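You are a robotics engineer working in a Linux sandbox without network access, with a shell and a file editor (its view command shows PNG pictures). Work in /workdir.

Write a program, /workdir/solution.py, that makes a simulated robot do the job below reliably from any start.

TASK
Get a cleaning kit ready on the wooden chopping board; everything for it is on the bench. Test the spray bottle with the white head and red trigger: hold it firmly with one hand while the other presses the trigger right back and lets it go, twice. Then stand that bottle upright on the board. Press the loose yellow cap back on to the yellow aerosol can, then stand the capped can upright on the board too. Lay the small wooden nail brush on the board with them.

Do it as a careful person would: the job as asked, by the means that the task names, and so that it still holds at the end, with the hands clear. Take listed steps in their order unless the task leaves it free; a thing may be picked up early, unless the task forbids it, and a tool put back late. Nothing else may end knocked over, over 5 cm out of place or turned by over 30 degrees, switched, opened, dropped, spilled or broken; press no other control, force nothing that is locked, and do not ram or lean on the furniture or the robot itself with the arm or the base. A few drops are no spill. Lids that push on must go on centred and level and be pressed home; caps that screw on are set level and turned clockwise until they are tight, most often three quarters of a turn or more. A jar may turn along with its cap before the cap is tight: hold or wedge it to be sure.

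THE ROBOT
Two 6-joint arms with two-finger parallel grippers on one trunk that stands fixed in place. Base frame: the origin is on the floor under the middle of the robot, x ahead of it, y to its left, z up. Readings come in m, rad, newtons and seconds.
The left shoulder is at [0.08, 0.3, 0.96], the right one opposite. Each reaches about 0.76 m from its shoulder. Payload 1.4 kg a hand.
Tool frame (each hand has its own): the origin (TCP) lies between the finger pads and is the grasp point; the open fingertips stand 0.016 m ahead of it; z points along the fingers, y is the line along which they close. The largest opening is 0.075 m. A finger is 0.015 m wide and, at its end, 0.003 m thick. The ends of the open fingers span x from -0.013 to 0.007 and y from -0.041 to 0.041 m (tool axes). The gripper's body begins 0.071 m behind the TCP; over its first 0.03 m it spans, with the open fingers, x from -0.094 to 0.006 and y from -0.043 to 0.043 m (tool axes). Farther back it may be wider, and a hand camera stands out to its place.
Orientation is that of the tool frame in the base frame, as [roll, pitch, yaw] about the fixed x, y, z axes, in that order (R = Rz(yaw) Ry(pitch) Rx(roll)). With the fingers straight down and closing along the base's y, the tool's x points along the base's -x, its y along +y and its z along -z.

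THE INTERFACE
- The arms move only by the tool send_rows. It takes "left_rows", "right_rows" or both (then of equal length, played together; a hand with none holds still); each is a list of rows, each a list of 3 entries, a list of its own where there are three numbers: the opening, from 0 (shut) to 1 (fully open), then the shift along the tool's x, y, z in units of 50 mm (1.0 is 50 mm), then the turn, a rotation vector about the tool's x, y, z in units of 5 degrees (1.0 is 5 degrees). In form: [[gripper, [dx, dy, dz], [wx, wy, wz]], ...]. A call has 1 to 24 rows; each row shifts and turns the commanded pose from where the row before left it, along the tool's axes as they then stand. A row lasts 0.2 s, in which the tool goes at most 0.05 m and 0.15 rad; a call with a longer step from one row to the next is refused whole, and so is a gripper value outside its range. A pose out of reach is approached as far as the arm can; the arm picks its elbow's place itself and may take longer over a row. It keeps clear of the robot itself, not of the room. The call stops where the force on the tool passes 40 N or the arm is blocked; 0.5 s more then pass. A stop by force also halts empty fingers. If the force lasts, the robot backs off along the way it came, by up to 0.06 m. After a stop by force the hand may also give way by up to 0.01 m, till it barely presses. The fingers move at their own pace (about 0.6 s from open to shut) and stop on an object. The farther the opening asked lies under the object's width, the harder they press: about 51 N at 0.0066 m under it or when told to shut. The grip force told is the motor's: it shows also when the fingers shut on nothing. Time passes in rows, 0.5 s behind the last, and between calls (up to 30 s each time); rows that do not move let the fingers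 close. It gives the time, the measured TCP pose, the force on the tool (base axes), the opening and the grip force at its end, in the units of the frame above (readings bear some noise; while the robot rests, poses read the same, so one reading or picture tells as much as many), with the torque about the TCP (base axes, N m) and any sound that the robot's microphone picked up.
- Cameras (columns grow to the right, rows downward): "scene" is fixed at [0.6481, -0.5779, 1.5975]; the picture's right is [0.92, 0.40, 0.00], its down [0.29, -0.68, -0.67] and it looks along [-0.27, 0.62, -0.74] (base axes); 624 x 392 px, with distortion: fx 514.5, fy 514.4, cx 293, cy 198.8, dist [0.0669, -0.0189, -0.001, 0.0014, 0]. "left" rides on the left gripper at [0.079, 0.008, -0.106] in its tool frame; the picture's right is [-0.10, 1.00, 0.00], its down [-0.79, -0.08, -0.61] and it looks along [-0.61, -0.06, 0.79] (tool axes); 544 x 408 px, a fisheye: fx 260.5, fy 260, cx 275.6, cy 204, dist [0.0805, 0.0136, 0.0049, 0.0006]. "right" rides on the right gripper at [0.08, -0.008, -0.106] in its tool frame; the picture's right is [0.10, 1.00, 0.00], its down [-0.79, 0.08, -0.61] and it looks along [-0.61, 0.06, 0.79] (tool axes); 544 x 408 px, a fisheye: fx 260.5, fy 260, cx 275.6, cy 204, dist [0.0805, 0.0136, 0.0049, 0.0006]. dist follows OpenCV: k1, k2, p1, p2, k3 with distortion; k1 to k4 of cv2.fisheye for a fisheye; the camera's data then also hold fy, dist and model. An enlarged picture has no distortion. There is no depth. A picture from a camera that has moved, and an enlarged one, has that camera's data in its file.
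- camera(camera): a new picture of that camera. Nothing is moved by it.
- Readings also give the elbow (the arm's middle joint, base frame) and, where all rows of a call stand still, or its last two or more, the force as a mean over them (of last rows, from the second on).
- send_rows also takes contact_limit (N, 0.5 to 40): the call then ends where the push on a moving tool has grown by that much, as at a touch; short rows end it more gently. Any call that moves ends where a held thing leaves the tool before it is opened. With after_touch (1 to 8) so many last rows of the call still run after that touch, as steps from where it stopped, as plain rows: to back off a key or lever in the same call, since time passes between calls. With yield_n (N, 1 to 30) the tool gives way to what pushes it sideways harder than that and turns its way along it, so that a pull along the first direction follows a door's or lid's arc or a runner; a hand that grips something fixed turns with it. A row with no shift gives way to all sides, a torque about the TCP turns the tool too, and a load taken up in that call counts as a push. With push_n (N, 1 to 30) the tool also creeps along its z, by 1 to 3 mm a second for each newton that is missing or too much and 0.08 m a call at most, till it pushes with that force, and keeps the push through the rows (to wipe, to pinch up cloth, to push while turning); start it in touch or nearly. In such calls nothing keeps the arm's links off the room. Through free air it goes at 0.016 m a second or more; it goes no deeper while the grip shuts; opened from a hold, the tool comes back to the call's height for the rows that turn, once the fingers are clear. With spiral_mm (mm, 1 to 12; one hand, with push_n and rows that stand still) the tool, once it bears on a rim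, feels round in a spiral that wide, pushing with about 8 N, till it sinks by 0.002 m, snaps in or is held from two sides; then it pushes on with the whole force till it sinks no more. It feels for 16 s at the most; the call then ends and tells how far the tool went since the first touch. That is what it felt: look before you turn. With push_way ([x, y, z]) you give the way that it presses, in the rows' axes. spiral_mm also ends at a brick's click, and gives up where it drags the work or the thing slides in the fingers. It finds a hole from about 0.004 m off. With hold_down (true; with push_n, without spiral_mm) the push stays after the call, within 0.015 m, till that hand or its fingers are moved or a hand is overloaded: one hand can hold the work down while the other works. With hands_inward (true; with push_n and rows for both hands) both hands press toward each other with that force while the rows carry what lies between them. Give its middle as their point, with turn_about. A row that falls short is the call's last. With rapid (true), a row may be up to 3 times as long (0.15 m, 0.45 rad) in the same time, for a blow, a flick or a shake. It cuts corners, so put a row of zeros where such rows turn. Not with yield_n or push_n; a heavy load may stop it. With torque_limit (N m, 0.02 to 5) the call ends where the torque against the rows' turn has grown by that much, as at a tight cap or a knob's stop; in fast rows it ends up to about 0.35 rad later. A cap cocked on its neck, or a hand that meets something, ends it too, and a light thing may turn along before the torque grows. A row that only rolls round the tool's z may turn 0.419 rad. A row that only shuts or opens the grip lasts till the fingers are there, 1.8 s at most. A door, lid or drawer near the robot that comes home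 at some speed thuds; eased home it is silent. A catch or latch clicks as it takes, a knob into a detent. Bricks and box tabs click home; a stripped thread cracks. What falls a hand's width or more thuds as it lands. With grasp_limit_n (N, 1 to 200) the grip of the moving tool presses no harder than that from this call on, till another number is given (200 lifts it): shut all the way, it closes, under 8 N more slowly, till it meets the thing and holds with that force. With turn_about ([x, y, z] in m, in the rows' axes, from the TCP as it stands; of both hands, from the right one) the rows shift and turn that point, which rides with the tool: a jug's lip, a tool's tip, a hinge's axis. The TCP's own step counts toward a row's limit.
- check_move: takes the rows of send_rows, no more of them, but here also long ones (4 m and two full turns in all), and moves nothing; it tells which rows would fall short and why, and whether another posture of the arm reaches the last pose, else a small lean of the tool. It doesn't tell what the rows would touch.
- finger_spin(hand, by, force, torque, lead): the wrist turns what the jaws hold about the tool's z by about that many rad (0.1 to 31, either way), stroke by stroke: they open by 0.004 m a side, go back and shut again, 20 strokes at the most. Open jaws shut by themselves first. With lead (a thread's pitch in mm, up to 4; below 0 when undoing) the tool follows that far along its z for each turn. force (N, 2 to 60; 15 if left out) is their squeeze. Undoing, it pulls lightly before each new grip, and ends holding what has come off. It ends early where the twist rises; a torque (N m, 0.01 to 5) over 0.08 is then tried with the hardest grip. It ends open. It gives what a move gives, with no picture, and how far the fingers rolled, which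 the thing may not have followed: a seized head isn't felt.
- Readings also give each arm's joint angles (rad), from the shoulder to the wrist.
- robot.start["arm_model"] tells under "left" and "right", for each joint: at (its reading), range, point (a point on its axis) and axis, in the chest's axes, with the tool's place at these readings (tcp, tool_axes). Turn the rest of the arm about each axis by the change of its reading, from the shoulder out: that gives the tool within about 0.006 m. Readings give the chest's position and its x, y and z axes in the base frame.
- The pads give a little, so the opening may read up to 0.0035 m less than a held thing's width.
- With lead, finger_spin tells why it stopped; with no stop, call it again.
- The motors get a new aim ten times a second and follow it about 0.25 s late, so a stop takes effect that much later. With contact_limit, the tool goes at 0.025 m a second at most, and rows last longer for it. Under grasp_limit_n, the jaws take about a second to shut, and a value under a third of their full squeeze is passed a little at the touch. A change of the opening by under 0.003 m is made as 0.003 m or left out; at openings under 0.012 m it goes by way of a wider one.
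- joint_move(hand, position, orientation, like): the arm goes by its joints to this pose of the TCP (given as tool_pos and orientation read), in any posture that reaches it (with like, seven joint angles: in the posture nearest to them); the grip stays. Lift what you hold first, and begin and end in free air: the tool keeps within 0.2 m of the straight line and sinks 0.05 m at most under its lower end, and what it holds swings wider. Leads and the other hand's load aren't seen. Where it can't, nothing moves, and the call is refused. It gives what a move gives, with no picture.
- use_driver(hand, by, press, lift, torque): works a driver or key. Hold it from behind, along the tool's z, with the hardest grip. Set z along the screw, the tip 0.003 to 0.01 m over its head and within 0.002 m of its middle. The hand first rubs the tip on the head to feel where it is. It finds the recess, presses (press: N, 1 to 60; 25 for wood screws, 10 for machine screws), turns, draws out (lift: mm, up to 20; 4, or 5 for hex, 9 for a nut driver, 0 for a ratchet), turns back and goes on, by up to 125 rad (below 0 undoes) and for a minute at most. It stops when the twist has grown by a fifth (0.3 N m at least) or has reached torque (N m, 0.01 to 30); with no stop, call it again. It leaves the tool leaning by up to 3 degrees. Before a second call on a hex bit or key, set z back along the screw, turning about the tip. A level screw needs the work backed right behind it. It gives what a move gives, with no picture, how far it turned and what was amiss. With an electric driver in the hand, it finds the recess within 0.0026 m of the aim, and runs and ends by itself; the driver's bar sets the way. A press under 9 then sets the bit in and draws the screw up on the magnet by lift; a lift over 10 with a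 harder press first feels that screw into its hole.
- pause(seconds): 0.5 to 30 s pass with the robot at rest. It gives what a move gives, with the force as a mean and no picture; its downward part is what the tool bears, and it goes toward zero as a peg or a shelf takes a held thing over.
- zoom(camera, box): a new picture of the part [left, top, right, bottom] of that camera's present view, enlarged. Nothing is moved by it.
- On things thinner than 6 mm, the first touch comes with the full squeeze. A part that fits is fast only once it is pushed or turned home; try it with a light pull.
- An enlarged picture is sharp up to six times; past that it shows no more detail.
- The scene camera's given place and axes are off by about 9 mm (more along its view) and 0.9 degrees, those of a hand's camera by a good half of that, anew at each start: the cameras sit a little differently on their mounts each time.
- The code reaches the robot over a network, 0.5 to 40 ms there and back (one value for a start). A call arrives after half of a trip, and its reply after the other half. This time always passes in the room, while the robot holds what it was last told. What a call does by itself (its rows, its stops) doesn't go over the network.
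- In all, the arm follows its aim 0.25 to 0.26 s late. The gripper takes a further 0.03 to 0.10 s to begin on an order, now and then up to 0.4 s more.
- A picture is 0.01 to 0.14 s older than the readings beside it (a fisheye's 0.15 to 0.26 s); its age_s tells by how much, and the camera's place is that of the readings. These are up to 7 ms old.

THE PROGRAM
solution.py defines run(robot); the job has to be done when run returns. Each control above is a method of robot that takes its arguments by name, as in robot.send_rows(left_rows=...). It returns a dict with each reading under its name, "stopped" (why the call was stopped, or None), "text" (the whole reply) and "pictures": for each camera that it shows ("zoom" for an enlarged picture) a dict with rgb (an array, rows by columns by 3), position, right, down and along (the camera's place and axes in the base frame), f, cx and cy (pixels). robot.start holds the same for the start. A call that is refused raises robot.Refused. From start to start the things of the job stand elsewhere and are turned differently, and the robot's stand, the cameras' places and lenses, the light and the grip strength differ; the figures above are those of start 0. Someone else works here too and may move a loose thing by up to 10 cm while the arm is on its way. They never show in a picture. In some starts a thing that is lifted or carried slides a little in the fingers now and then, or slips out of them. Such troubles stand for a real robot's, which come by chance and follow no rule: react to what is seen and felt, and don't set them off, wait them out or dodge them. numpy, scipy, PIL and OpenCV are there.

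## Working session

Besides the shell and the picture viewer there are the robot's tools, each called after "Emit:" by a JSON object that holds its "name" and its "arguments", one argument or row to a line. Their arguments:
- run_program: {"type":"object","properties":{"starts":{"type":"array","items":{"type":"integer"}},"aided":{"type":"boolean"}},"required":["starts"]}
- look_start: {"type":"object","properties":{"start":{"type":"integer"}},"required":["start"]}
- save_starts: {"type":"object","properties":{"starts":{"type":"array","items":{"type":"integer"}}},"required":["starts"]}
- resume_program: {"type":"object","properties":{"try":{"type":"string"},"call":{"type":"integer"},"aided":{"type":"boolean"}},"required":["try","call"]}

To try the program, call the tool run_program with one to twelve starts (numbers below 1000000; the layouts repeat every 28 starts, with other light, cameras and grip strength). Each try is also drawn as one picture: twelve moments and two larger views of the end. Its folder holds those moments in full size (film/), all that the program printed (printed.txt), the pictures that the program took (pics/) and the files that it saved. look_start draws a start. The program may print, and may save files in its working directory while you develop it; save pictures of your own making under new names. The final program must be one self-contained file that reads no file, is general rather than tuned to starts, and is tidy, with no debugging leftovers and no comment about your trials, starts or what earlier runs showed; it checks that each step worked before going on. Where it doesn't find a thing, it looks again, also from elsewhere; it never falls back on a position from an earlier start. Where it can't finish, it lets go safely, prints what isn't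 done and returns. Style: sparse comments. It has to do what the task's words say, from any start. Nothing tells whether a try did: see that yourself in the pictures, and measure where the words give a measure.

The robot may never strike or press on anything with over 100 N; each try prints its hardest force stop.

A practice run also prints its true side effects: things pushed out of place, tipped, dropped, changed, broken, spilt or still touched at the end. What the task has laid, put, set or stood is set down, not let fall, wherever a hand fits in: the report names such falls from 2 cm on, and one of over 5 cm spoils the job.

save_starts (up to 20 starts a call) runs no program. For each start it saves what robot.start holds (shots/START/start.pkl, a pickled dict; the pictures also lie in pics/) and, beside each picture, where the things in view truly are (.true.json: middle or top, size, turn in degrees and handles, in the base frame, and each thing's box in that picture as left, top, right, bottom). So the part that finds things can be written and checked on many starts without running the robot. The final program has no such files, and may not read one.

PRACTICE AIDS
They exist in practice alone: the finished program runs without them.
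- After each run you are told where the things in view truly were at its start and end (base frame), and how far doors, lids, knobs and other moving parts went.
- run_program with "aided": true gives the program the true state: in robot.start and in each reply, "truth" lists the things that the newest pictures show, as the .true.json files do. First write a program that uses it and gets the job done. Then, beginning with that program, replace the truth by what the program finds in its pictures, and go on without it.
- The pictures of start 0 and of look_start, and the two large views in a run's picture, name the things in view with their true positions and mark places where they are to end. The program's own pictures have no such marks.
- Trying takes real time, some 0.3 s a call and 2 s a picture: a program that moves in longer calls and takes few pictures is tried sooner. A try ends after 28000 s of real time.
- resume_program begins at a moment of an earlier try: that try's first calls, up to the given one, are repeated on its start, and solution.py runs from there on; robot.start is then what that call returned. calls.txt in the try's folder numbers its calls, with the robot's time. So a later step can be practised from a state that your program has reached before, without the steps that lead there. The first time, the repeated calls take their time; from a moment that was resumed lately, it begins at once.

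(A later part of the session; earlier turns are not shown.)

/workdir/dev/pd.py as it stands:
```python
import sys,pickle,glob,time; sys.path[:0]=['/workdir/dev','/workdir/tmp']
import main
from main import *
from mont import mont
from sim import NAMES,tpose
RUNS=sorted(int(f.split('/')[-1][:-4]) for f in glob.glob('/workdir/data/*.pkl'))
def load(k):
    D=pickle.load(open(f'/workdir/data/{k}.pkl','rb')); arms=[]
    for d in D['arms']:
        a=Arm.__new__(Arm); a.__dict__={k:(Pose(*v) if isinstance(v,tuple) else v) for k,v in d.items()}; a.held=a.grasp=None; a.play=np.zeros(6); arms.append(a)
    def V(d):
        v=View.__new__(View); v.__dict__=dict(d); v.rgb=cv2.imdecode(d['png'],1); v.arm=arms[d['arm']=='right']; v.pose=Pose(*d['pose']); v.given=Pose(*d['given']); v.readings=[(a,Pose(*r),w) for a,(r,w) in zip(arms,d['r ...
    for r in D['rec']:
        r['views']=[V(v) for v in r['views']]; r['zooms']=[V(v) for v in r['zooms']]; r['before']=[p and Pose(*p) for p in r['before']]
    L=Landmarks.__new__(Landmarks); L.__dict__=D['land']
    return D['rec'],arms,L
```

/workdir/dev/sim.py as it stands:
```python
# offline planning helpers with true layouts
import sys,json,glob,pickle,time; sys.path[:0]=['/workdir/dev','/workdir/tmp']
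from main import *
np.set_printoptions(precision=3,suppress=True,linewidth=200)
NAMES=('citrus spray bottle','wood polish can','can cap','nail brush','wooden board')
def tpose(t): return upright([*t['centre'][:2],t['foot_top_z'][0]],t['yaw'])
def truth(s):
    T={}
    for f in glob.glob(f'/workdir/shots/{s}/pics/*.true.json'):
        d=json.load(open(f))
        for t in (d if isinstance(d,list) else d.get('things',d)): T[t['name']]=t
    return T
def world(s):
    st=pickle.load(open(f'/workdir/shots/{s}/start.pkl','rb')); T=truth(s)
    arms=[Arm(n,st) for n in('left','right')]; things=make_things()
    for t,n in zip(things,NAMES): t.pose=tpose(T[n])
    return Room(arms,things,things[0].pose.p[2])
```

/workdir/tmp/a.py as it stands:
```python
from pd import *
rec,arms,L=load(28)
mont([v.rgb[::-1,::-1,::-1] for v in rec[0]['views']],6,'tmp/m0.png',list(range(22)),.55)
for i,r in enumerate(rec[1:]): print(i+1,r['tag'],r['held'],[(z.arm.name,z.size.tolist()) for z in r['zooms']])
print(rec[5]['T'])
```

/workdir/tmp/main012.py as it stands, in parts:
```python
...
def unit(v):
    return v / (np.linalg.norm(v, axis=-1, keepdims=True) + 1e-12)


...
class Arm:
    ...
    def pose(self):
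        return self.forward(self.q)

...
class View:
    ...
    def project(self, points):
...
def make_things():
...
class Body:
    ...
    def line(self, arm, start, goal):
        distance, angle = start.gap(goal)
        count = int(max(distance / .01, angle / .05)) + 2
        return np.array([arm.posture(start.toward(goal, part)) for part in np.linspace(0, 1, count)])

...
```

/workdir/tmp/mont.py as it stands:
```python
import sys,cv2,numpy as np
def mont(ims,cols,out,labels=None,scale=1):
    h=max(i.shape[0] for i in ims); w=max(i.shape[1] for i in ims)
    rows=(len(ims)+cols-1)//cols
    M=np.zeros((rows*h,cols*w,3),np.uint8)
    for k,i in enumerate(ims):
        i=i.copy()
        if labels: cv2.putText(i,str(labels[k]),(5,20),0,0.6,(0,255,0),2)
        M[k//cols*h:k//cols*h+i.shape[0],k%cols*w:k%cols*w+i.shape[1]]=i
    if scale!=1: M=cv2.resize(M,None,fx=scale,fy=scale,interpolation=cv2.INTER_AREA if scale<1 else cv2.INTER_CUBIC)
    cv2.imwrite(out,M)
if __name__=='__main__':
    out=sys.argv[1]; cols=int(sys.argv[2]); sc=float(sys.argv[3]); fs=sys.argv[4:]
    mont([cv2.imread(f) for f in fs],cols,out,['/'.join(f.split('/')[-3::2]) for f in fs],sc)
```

View /workdir/tmp/m0.png

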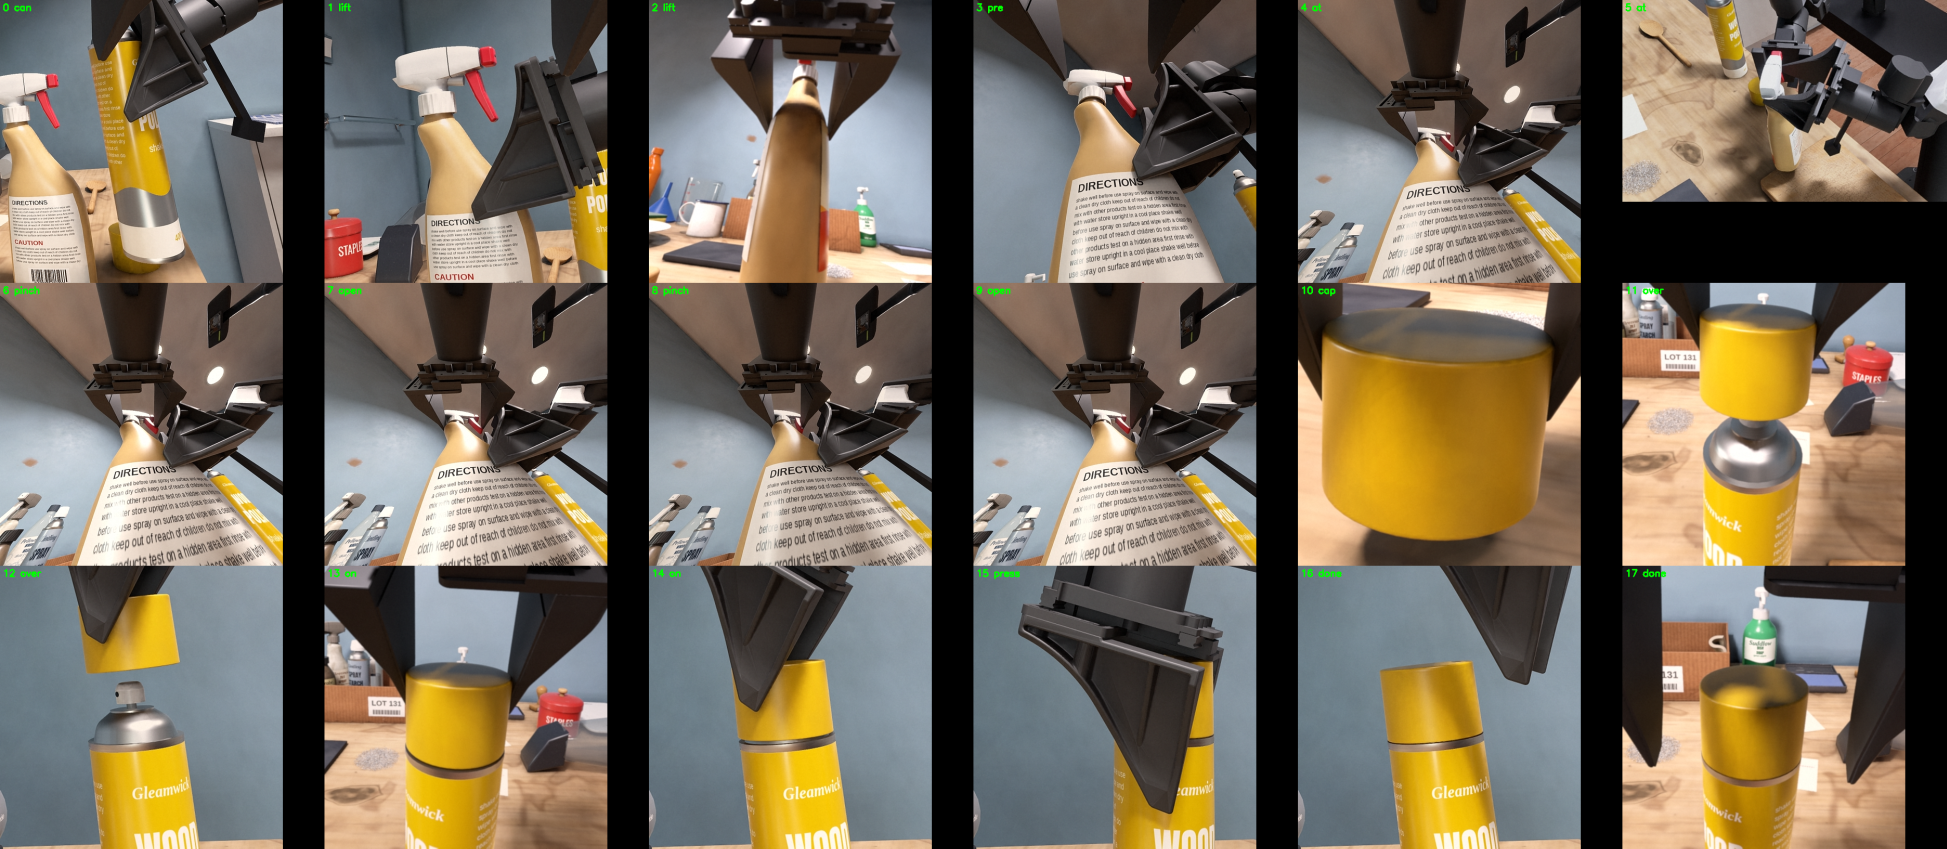

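```bash
cd /workdir && echo $PYTHONPATH; cat > dev/py <<'E'
#!/bin/bash
cd /workdir; cat src/*.py > dev/main.py.$$; cmp -s dev/main.py.$$ dev/main.py || mv dev/main.py.$$ dev/main.py; rm -f dev/main.py.$$; PYTHONPATH=/workdir/dev:/workdir/tmp:$PYTHONPATH exec python "$@"
E
chmod +x dev/py; dev/py tmp/a.py
```

```text
1 ['can'] [None, None] [('left', [544, 544])]
2 ['can'] [None, None] [('left', [544, 544])]
3 ['can'] [None, 'can'] [('left', [544, 544])]
4 ['can'] [None, 'can'] [('left', [544, 544])]
5 ['can'] [None, None] [('left', [544, 544])]
6 ['spray bottle'] [None, None] [('left', [544, 544])]
7 ['spray bottle'] [None, None] [('left', [544, 544])]
8 ['spray bottle'] [None, 'spray bottle'] [('left', [544, 544])]
9 ['spray bottle'] [None, 'spray bottle'] [('left', [544, 544])]
10 ['spray bottle'] [None, 'spray bottle'] []
11 ['spray bottle'] [None, 'spray bottle'] []
12 ['spray bottle'] [None, 'spray bottle'] []
13 ['board'] [None, 'spray bottle'] [('left', [544, 544])]
14 ['spray bottle'] [None, 'spray bottle'] [('left', [544, 544])]
15 ['spray bottle'] [None, None] [('left', [544, 544])]
16 ['cap'] [None, None] [('left', [544, 544]), ('right', [544, 544])]
17 ['cap'] [None, None] [('left', [544, 544]), ('right', [544, 544])]
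18 ['cap'] [None, 'cap'] [('left', [544, 544]), ('right', [544, 544])]
19 ['cap', 'can'] [None, 'cap'] [('left', [544, 544]), ('right', [544, 544])]
20 ['cap', 'can'] [None, 'cap'] [('left', [544, 544]), ('right', [544, 544])]
21 ['cap', 'can'] [None, None] [('left', [544, 544]), ('right', [544, 544])]
22 ['cap', 'can'] [None, None] [('left', [544, 544]), ('right', [544, 544])]
23 ['can'] [None, None] [('left', [544, 544])]
24 ['can'] [None, None] [('left', [544, 544])]
25 ['can'] [None, 'can'] [('left', [544, 544])]
26 ['board'] [None, 'can'] [('left', [544, 544])]
27 ['can'] [None, 'can'] [('left', [544, 544])]
28 ['can'] [None, None] [('left', [544, 544])]
29 ['nail brush'] [None, None] [('left', [544, 544]), ('right', [544, 544])]
30 ['nail brush'] [None, None] [('left', [544, 544]), ('right', [544, 544])]
31 ['nail brush'] [None, None] [('left', [544, 544]), ('right', [544, 544])]
{'citrus spray bottle': {'name': 'citrus spray bottle', 'centre': [0.616, -0.23, 0.961], 'size': [0.09, 0.054, 0.2], 'yaw': -5.0, 'tilt': 0, 'foot_top_z': [0.861, 1.061]}, 'citrus spray trigger': {'name': 'citrus spray trigger', 'centre': [0.6, -0.229, 1.059], 'handles': [[0.594, -0.228, 1.05]], 'moves': 'turns', 'axis': [-0.08, -1.0, 0.0], 'pivot': [0.606, -0.229, 1.08], 'now': -0.0, 'shut_open': [0.0, 19.0]}, 'board': {'name': 'board', 'top': [0.585, -0.003, 0.883], 'size': [0.239, 0.162], 'yaw': 166.0}, 'wood polish can': {'name': 'wood polish can', 'centre': [0.496, -0.439, 0.971], 'size': [0.056, 0.056, 0.219], 'yaw': 170.0, 'tilt': 0, 'foot_top_z': [0.861, 1.081]}, 'nail brush': {'name': 'nail brush', 'centre': [0.565, 0.22, 0.878], 'size': [0.095, 0.036, 0.034], 'yaw': 149.0, 'tilt': 0, 'foot_top_z': [0.861, 0.895]}, 'can cap': {'name': 'can cap', 'centre': [0.524, -0.303, 0.881], 'size':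 [0.057, 0.056, 0.04], 'yaw': -95.0, 'tilt': 0, 'foot_top_z': [0.861, 0.901]}, 'wood polish button': {'name': 'wood polish button', 'centre': [0.496, -0.439, 1.089], 'handles': [[0.496, -0.439, 1.096]], 'moves': 'slides', 'axis': [0.0, 0.0, -1.0], 'now': -0.0, 'shut_open': [0.0, 0.003]}, 'bench middle drawer': {'name': 'bench middle drawer', 'centre': [0.655, -0.208, 0.737], 'handles': [[0.458, -0.192, 0.758]], 'moves': 'slides', 'axis': [-1.0, 0.08, 0.0], 'now': 0.0, 'shut_open': [0.0, 0.32]}, 'spray head': {'name': 'spray head', 'centre': [0.627, -0.231, 0.991], 'size': [0.086, 0.032, 0.224], 'yaw': -5.0, 'tilt': 0, 'foot_top_z': [0.879, 1.103]}, 'bench left drawer': {'name': 'bench left drawer', 'centre': [0.691, 0.24, 0.737], 'handles': [[0.494, 0.256, 0.758]], 'moves': 'slides', 'axis': [-1.0, 0.08, 0.0], 'now': 0.0, 'shut_open': [0.0, 0.32]}, 'wooden board': {'name': 'wooden board', 'centre': [0.585, -0.003, 0.872], 'size': [0.26, 0.18, 0.022], 'yaw': 166.0, 'tilt': 0, 'foot_top_z': [0.861, 0.883]}, 'wooden spoon': {'name': 'wooden spoon', 'centre': [0.568, -0.627, 0.869], 'size': [0.239, 0.048, 0.015], 'yaw': -95.0, 'tilt': 0, 'foot_top_z': [0.861, 0.877], 'handles': [[0.572, -0.58, 0.868]]}, 'lot card': {'name': 'lot card', 'centre': [0.775, -0.479, 0.862], 'size': [0.127, 0.076, 0.0], 'yaw': -106.0, 'tilt': 0, 'foot_top_z': [0.861, 0.862]}, 'bench right drawer': {'name': 'bench right drawer', 'centre': [0.619, -0.657, 0.737], 'handles': [[0.422, -0.641, 0.758]], 'moves': 'slides', 'axis': [-1.0, 0.08, 0.0], 'now': 0.0, 'shut_open': [0.0, 0.32]}, 'slate': {'name': 'slate', 'centre': [0.837, -0.148, 0.866], 'size': [0.17, 0.12, 0.009], 'yaw': -95.0, 'tilt': 0, 'foot_top_z': [0.861, 0.87]}}
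```

View /workdir/tmp/m0.png

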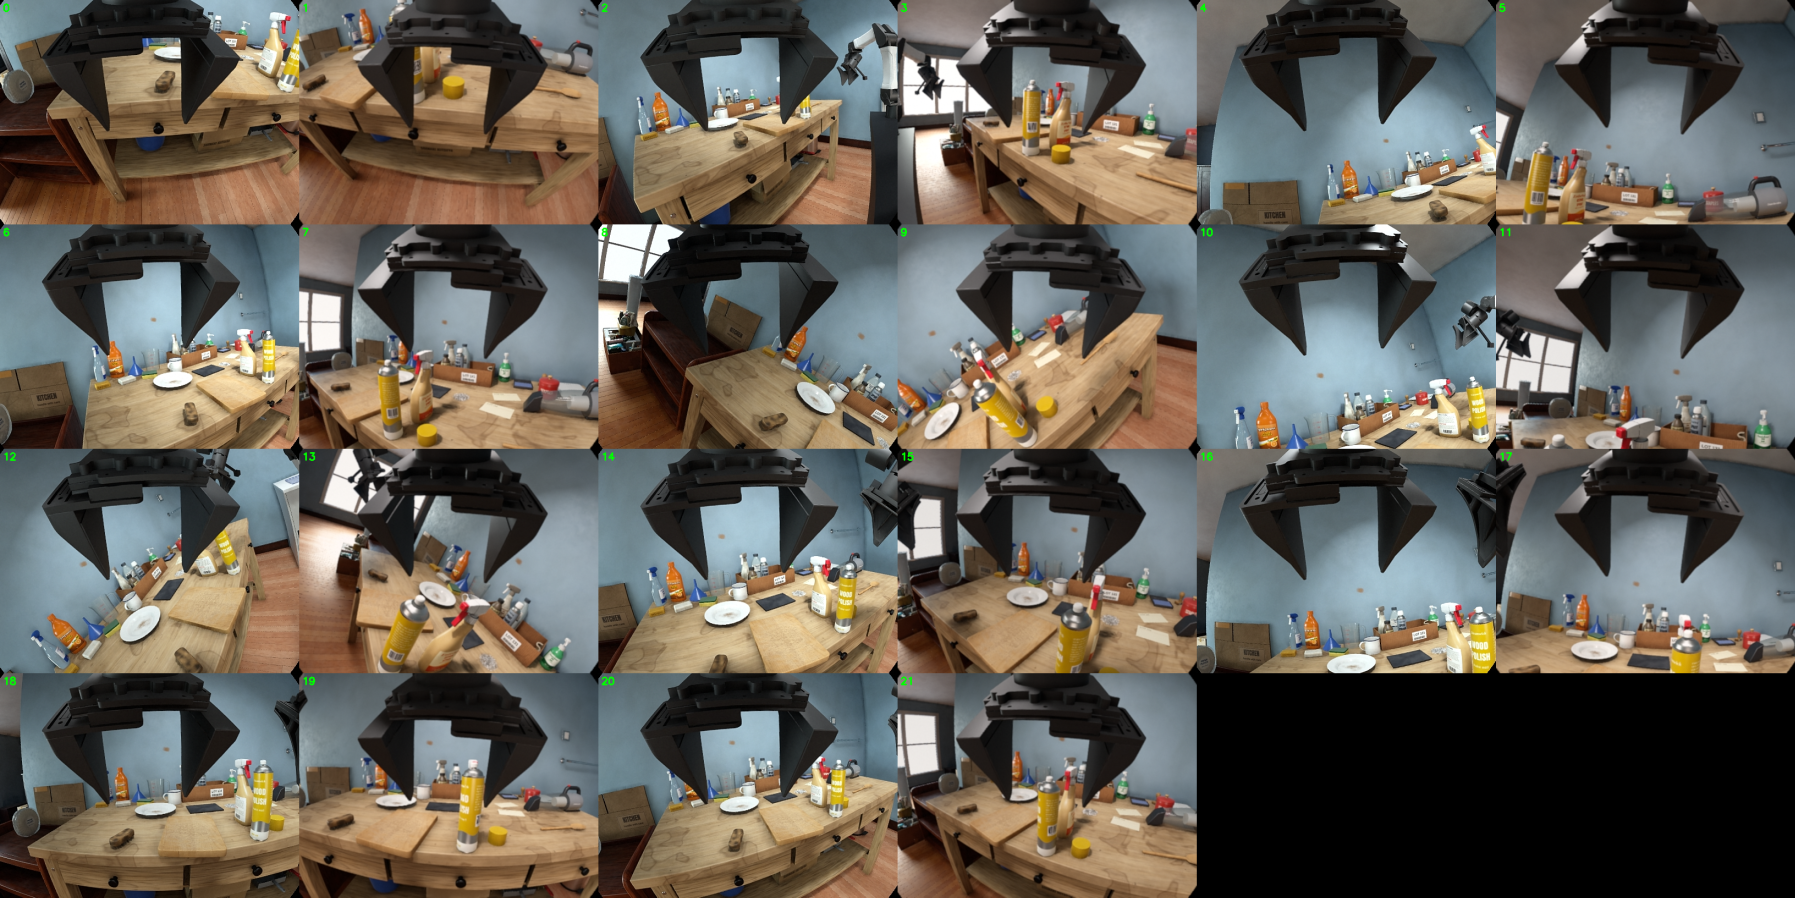

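```bash
cd /workdir && cat > tmp/a.py <<'E'
from pd import *
rec,arms,L=load(34)
idx=[1,2,3,5,6,7,8,9,10,13,14,15,16,17,19,21,23,25,27,28,29,30,33,35]
mont([v.rgb[::-1,::-1,::-1] for i in idx for v in rec[i]['views']],8,'tmp/m0.png',[i for i in idx for _ in (0,1)],.46)
E
dev/py tmp/a.py
```

```text
(no output)
```

View /workdir/tmp/m0.png

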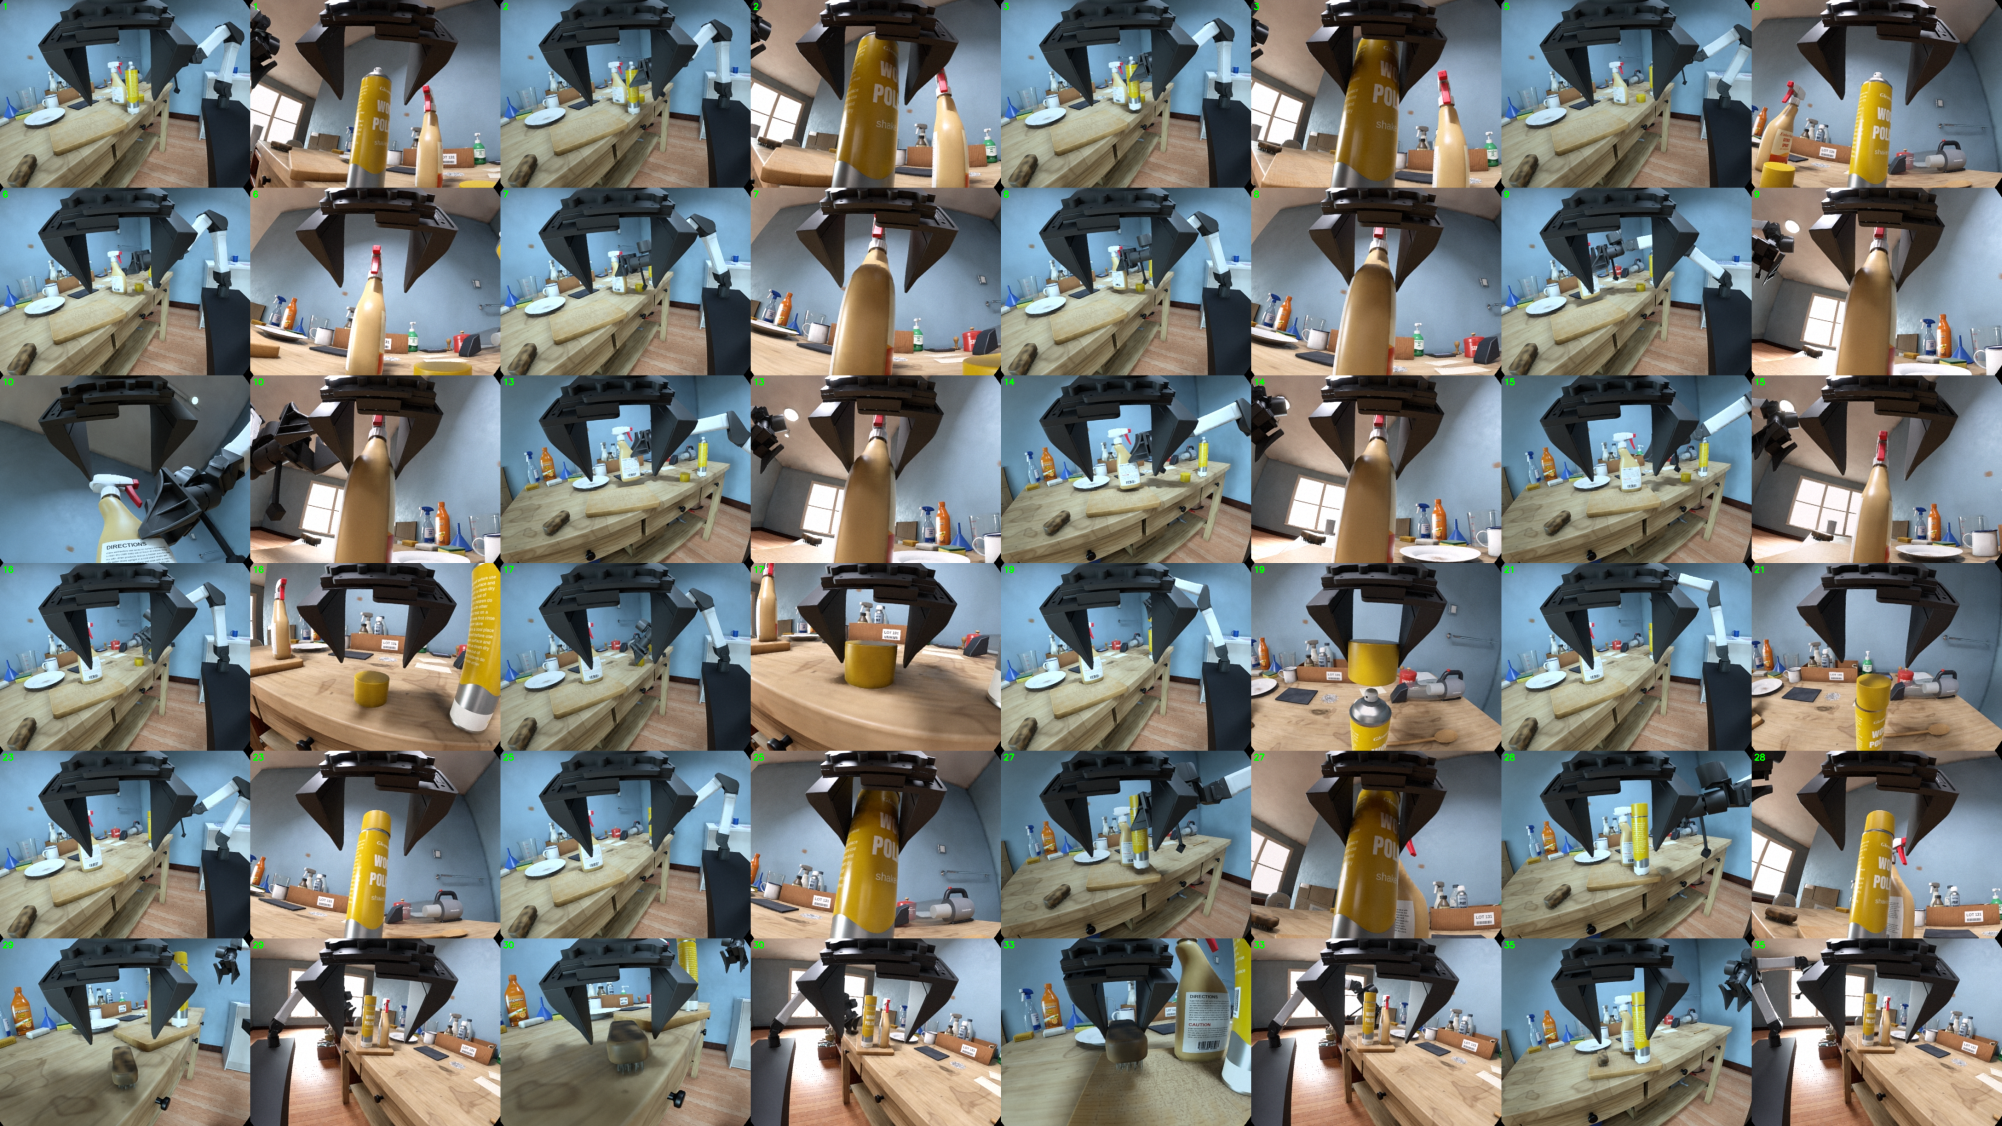

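```bash
cd /workdir && cat > tmp/a.py <<'E'
from pd import *
def sample(im,px): 
    px=np.float32(px); return cv2.remap(im,px[...,0],px[...,1],cv2.INTER_LINEAR,borderValue=(np.nan,)*3)
ims=[];im2=[];im3=[]
for k in RUNS:
    rec,arms,L=load(k); T=rec[0]['T']; b=tpose(T['wooden board']); z=b.p[2]
    G=np.stack(np.meshgrid(np.arange(.85,.3,-.003),np.arange(.5,-.5,-.003),[z+.022],indexing='ij'),-1)[:,:,0]
    S=[]
    for v in rec[0]['views']:
        im=np.log(np.float32(v.rgb)+8); 
        grip=cv2.morphologyEx(np.uint8(v.rgb.max(axis=2) < 70), cv2.MORPH_OPEN, np.ones((5, 5))); grip[:160]=0; im[cv2.dilate(grip,np.ones((5,5)))>0]=np.nan
        s=sample(im,v.project(G)); e=unit(v.pose.p-G)[...,2]; s[e<.25]=np.nan
        if np.isfinite(s[30:130,:,0]).mean()>.2: S.append(s-np.nanmedian(s[30:130],axis=(0,1)))
    M=np.nanmedian(S,0)
    ims.append(np.uint8(np.clip(128*np.exp(np.nan_to_num(M[...,::-1])),0,255)))
    im2.append(np.uint8(np.clip(128+500*np.nan_to_num(M[...,0]-M[...,2]),0,255))[...,None].repeat(3,2))
    print(k,len(S))
mont([i for p in zip(ims,im2) for i in p],6,'tmp/m0.png',None,1)
E
dev/py tmp/a.py 2>&1 | grep -v -i warn | tail -3
```

```text
38 22
40 22
42 21
```

View /workdir/tmp/m0.png

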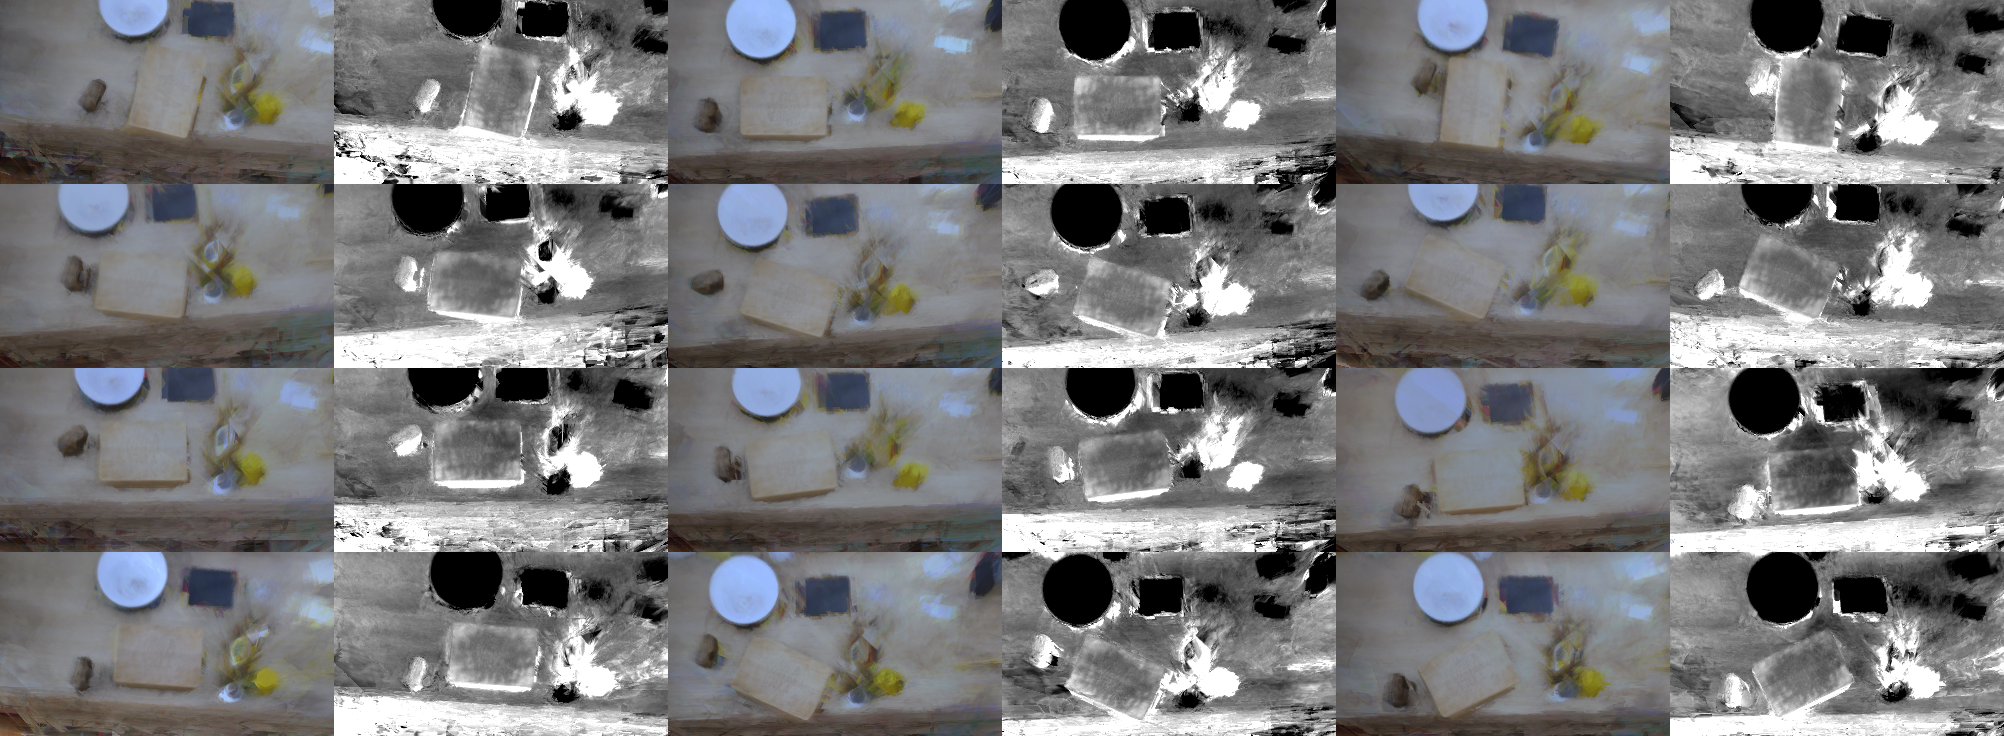

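```bash
cd /workdir && cat > tmp/a.py <<'E'
from pd import *
import warnings; warnings.simplefilter('ignore')
def sample(im,px): 
    px=np.float32(px).reshape(1,-1,2); return cv2.remap(im,px[...,0],px[...,1],cv2.INTER_LINEAR,borderValue=(np.nan,)*3)[0]
things=make_things(); D={}
sel={'can':(1,[[0,0,z] for z in np.linspace(.08,.19,12)]),'cap':(2,[[0,0,z] for z in np.linspace(.005,.03,6)]),'brush':(3,[[x,0,.025] for x in np.linspace(-.035,.035,8)]),'tan':(0,[[.01,0,z] for z in np.linspace(.115,.16,6)]),'red':(0,[[-.026,0,.226],[-.017,0,.195],[-.021,0,.183]]),'white':(0,[[x,0,.229] for x in (0,.02,.04)]),'board':(4,[[x,y,.022] for x in(-.12,.12) for y in(-.08,0,.08)]),'bench':(4,[[x,y,.0] for x in(-.16,.16) for y in(-.12,0,.12)])}
for k in RUNS:
    rec,arms,L=load(k); T=rec[0]['T']; z=tpose(T['wooden board']).p[2]
    G=np.stack(np.meshgrid(np.arange(.75,.45,-.01),np.arange(.5,-.5,-.01),[z],indexing='ij'),-1).reshape(-1,3)
    ref={}
    for a in arms:
        S=np.vstack([sample(np.log(np.float32(v.rgb)+10),v.project(G)) for v in rec[0]['views'] if v.arm is a]); S=S[S[:,0]>4.4]
        ref[a]=np.median(S-S[:,1:2],0)
    print(k,*[r.round(2) for r in ref.values()])
    for i,r in enumerate(rec):
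        for v in r['views']:
            im=np.log(cv2.GaussianBlur(np.float32(v.rgb),(0,0),1)+10)-np.float32(ref[v.arm])
            for n,(j,P) in sel.items():
                if i and things[j].name not in r['tag']: continue
                D.setdefault(n,[]).append(sample(im,v.project(tpose(r['T'][NAMES[j]])(P))))
            D.setdefault('all',[]).append(im[::60,::60].reshape(-1,3))
ims=[]
for n,S in D.items():
    S=np.vstack(S); S=S[np.isfinite(S[:,0])]; im=np.full((450,400,3),255,np.uint8)
    for g in np.arange(-1,2,.25): cv2.line(im,(int(120+g*200),0),(int(120+g*200),999),(200,200,200) if g else (0,0,0)); cv2.line(im,(0,int(320-g*150)),(999,int(320-g*150)),(200,200,200) if g else (0,0,0))
    for s in S[::max(1,len(S)//6000)]: cv2.circle(im,(int(120+(s[0]-s[1])*200),int(320-(s[1]-s[2])*150)),1,np.clip(np.exp(s+[.17,0,-.3])-10,0,255)[::-1].tolist(),-1)
    ims.append(im)
mont(ims,5,'tmp/m0.png',list(D))
E
dev/py tmp/a.py
```

```text
28 [ 0.13  0.   -0.26] [ 0.19  0.   -0.27]
29 [ 0.19  0.   -0.24] [ 0.24  0.   -0.25]
30 [ 0.15  0.   -0.24] [ 0.17  0.   -0.25]
31 [ 0.15  0.   -0.2 ] [ 0.12  0.   -0.17]
33 [ 0.09  0.   -0.19] [ 0.17  0.   -0.24]
34 [-0.01  0.   -0.14] [ 0.16  0.   -0.19]
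35 [ 0.15  0.   -0.29] [ 0.15  0.   -0.28]
36 [ 0.16  0.   -0.24] [ 0.17  0.   -0.24]
37 [ 0.09  0.   -0.23] [ 0.18  0.   -0.29]
38 [ 0.16  0.   -0.26] [ 0.16  0.   -0.23]
40 [ 0.2   0.   -0.31] [ 0.2   0.   -0.31]
42 [ 0.18  0.   -0.21] [ 0.16  0.   -0.21]
```

View /workdir/tmp/m0.png

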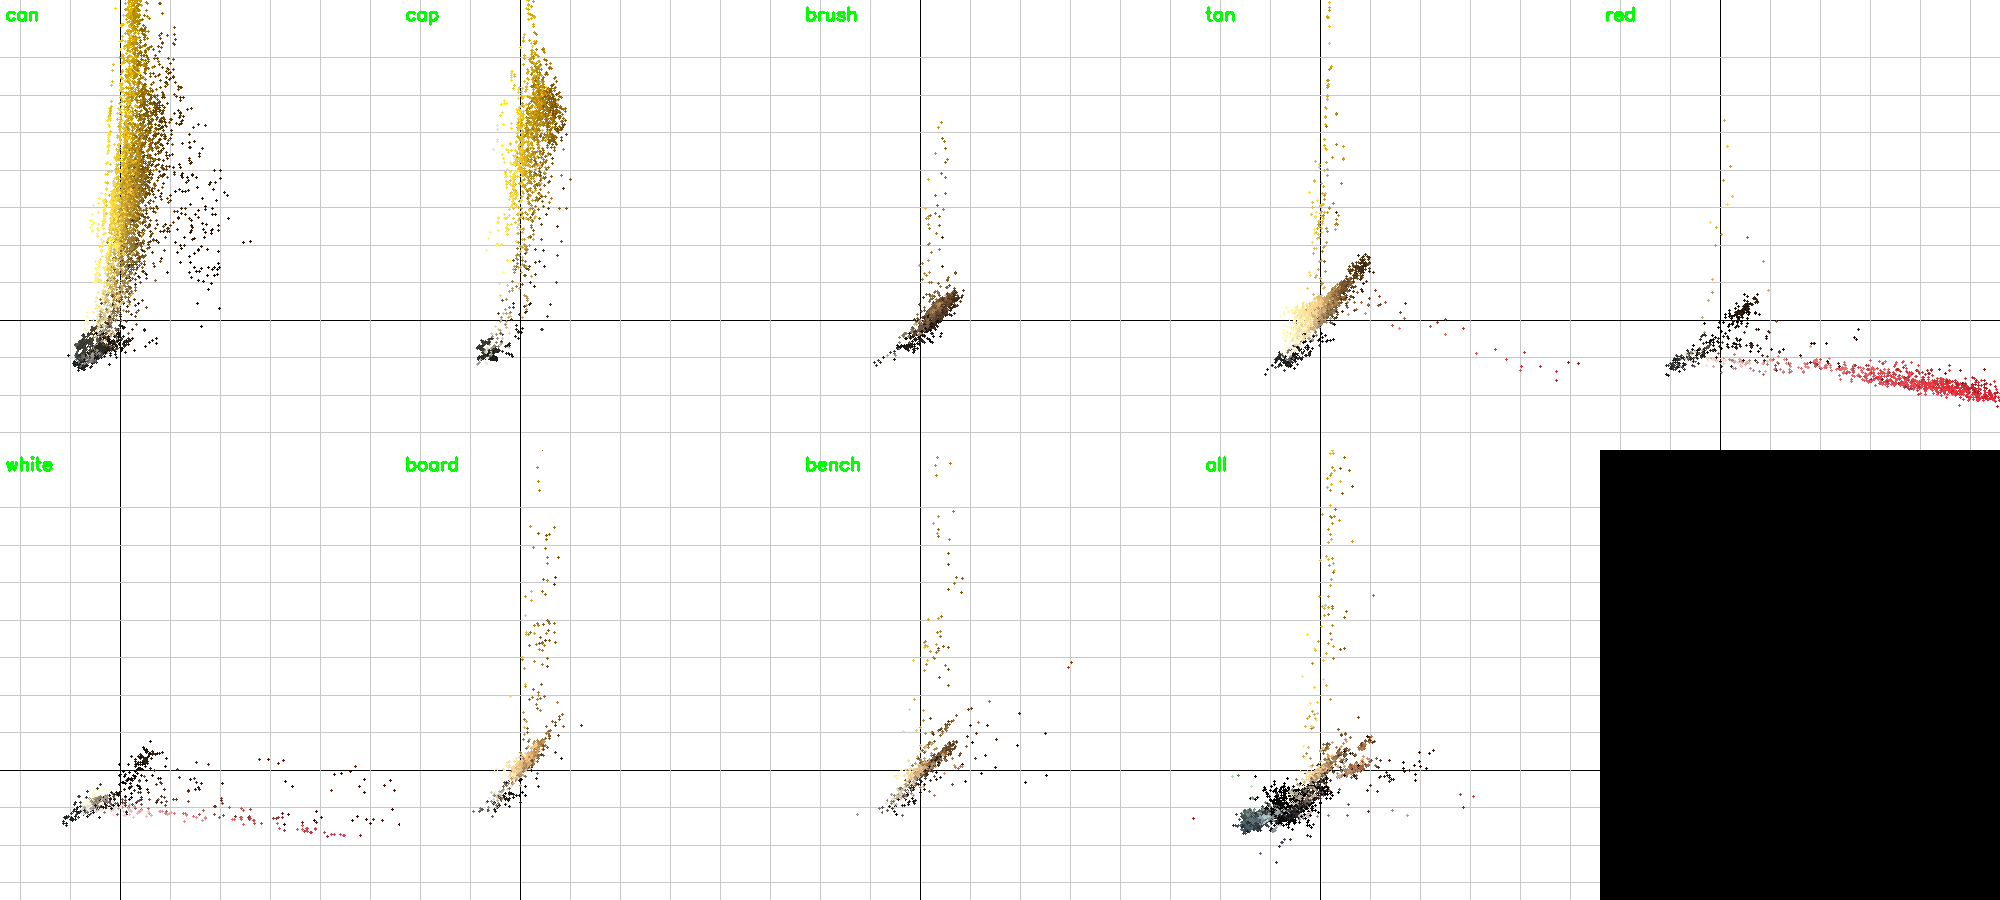

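```bash
cd /workdir && cat > tmp/a.py <<'E'
from pd import *
ims=[]
for k,idx in ((36,[1,6,17,20,22,29,30,33,35]),(38,[29,30,33])):
    rec,arms,L=load(k)
    ims+=[v.rgb[::-1,::-1,::-1] for i in idx for v in rec[i]['zooms']]
mont(ims,7,'tmp/m0.png',None,.52)
E
dev/py tmp/a.py
```

```text
(no output)
```

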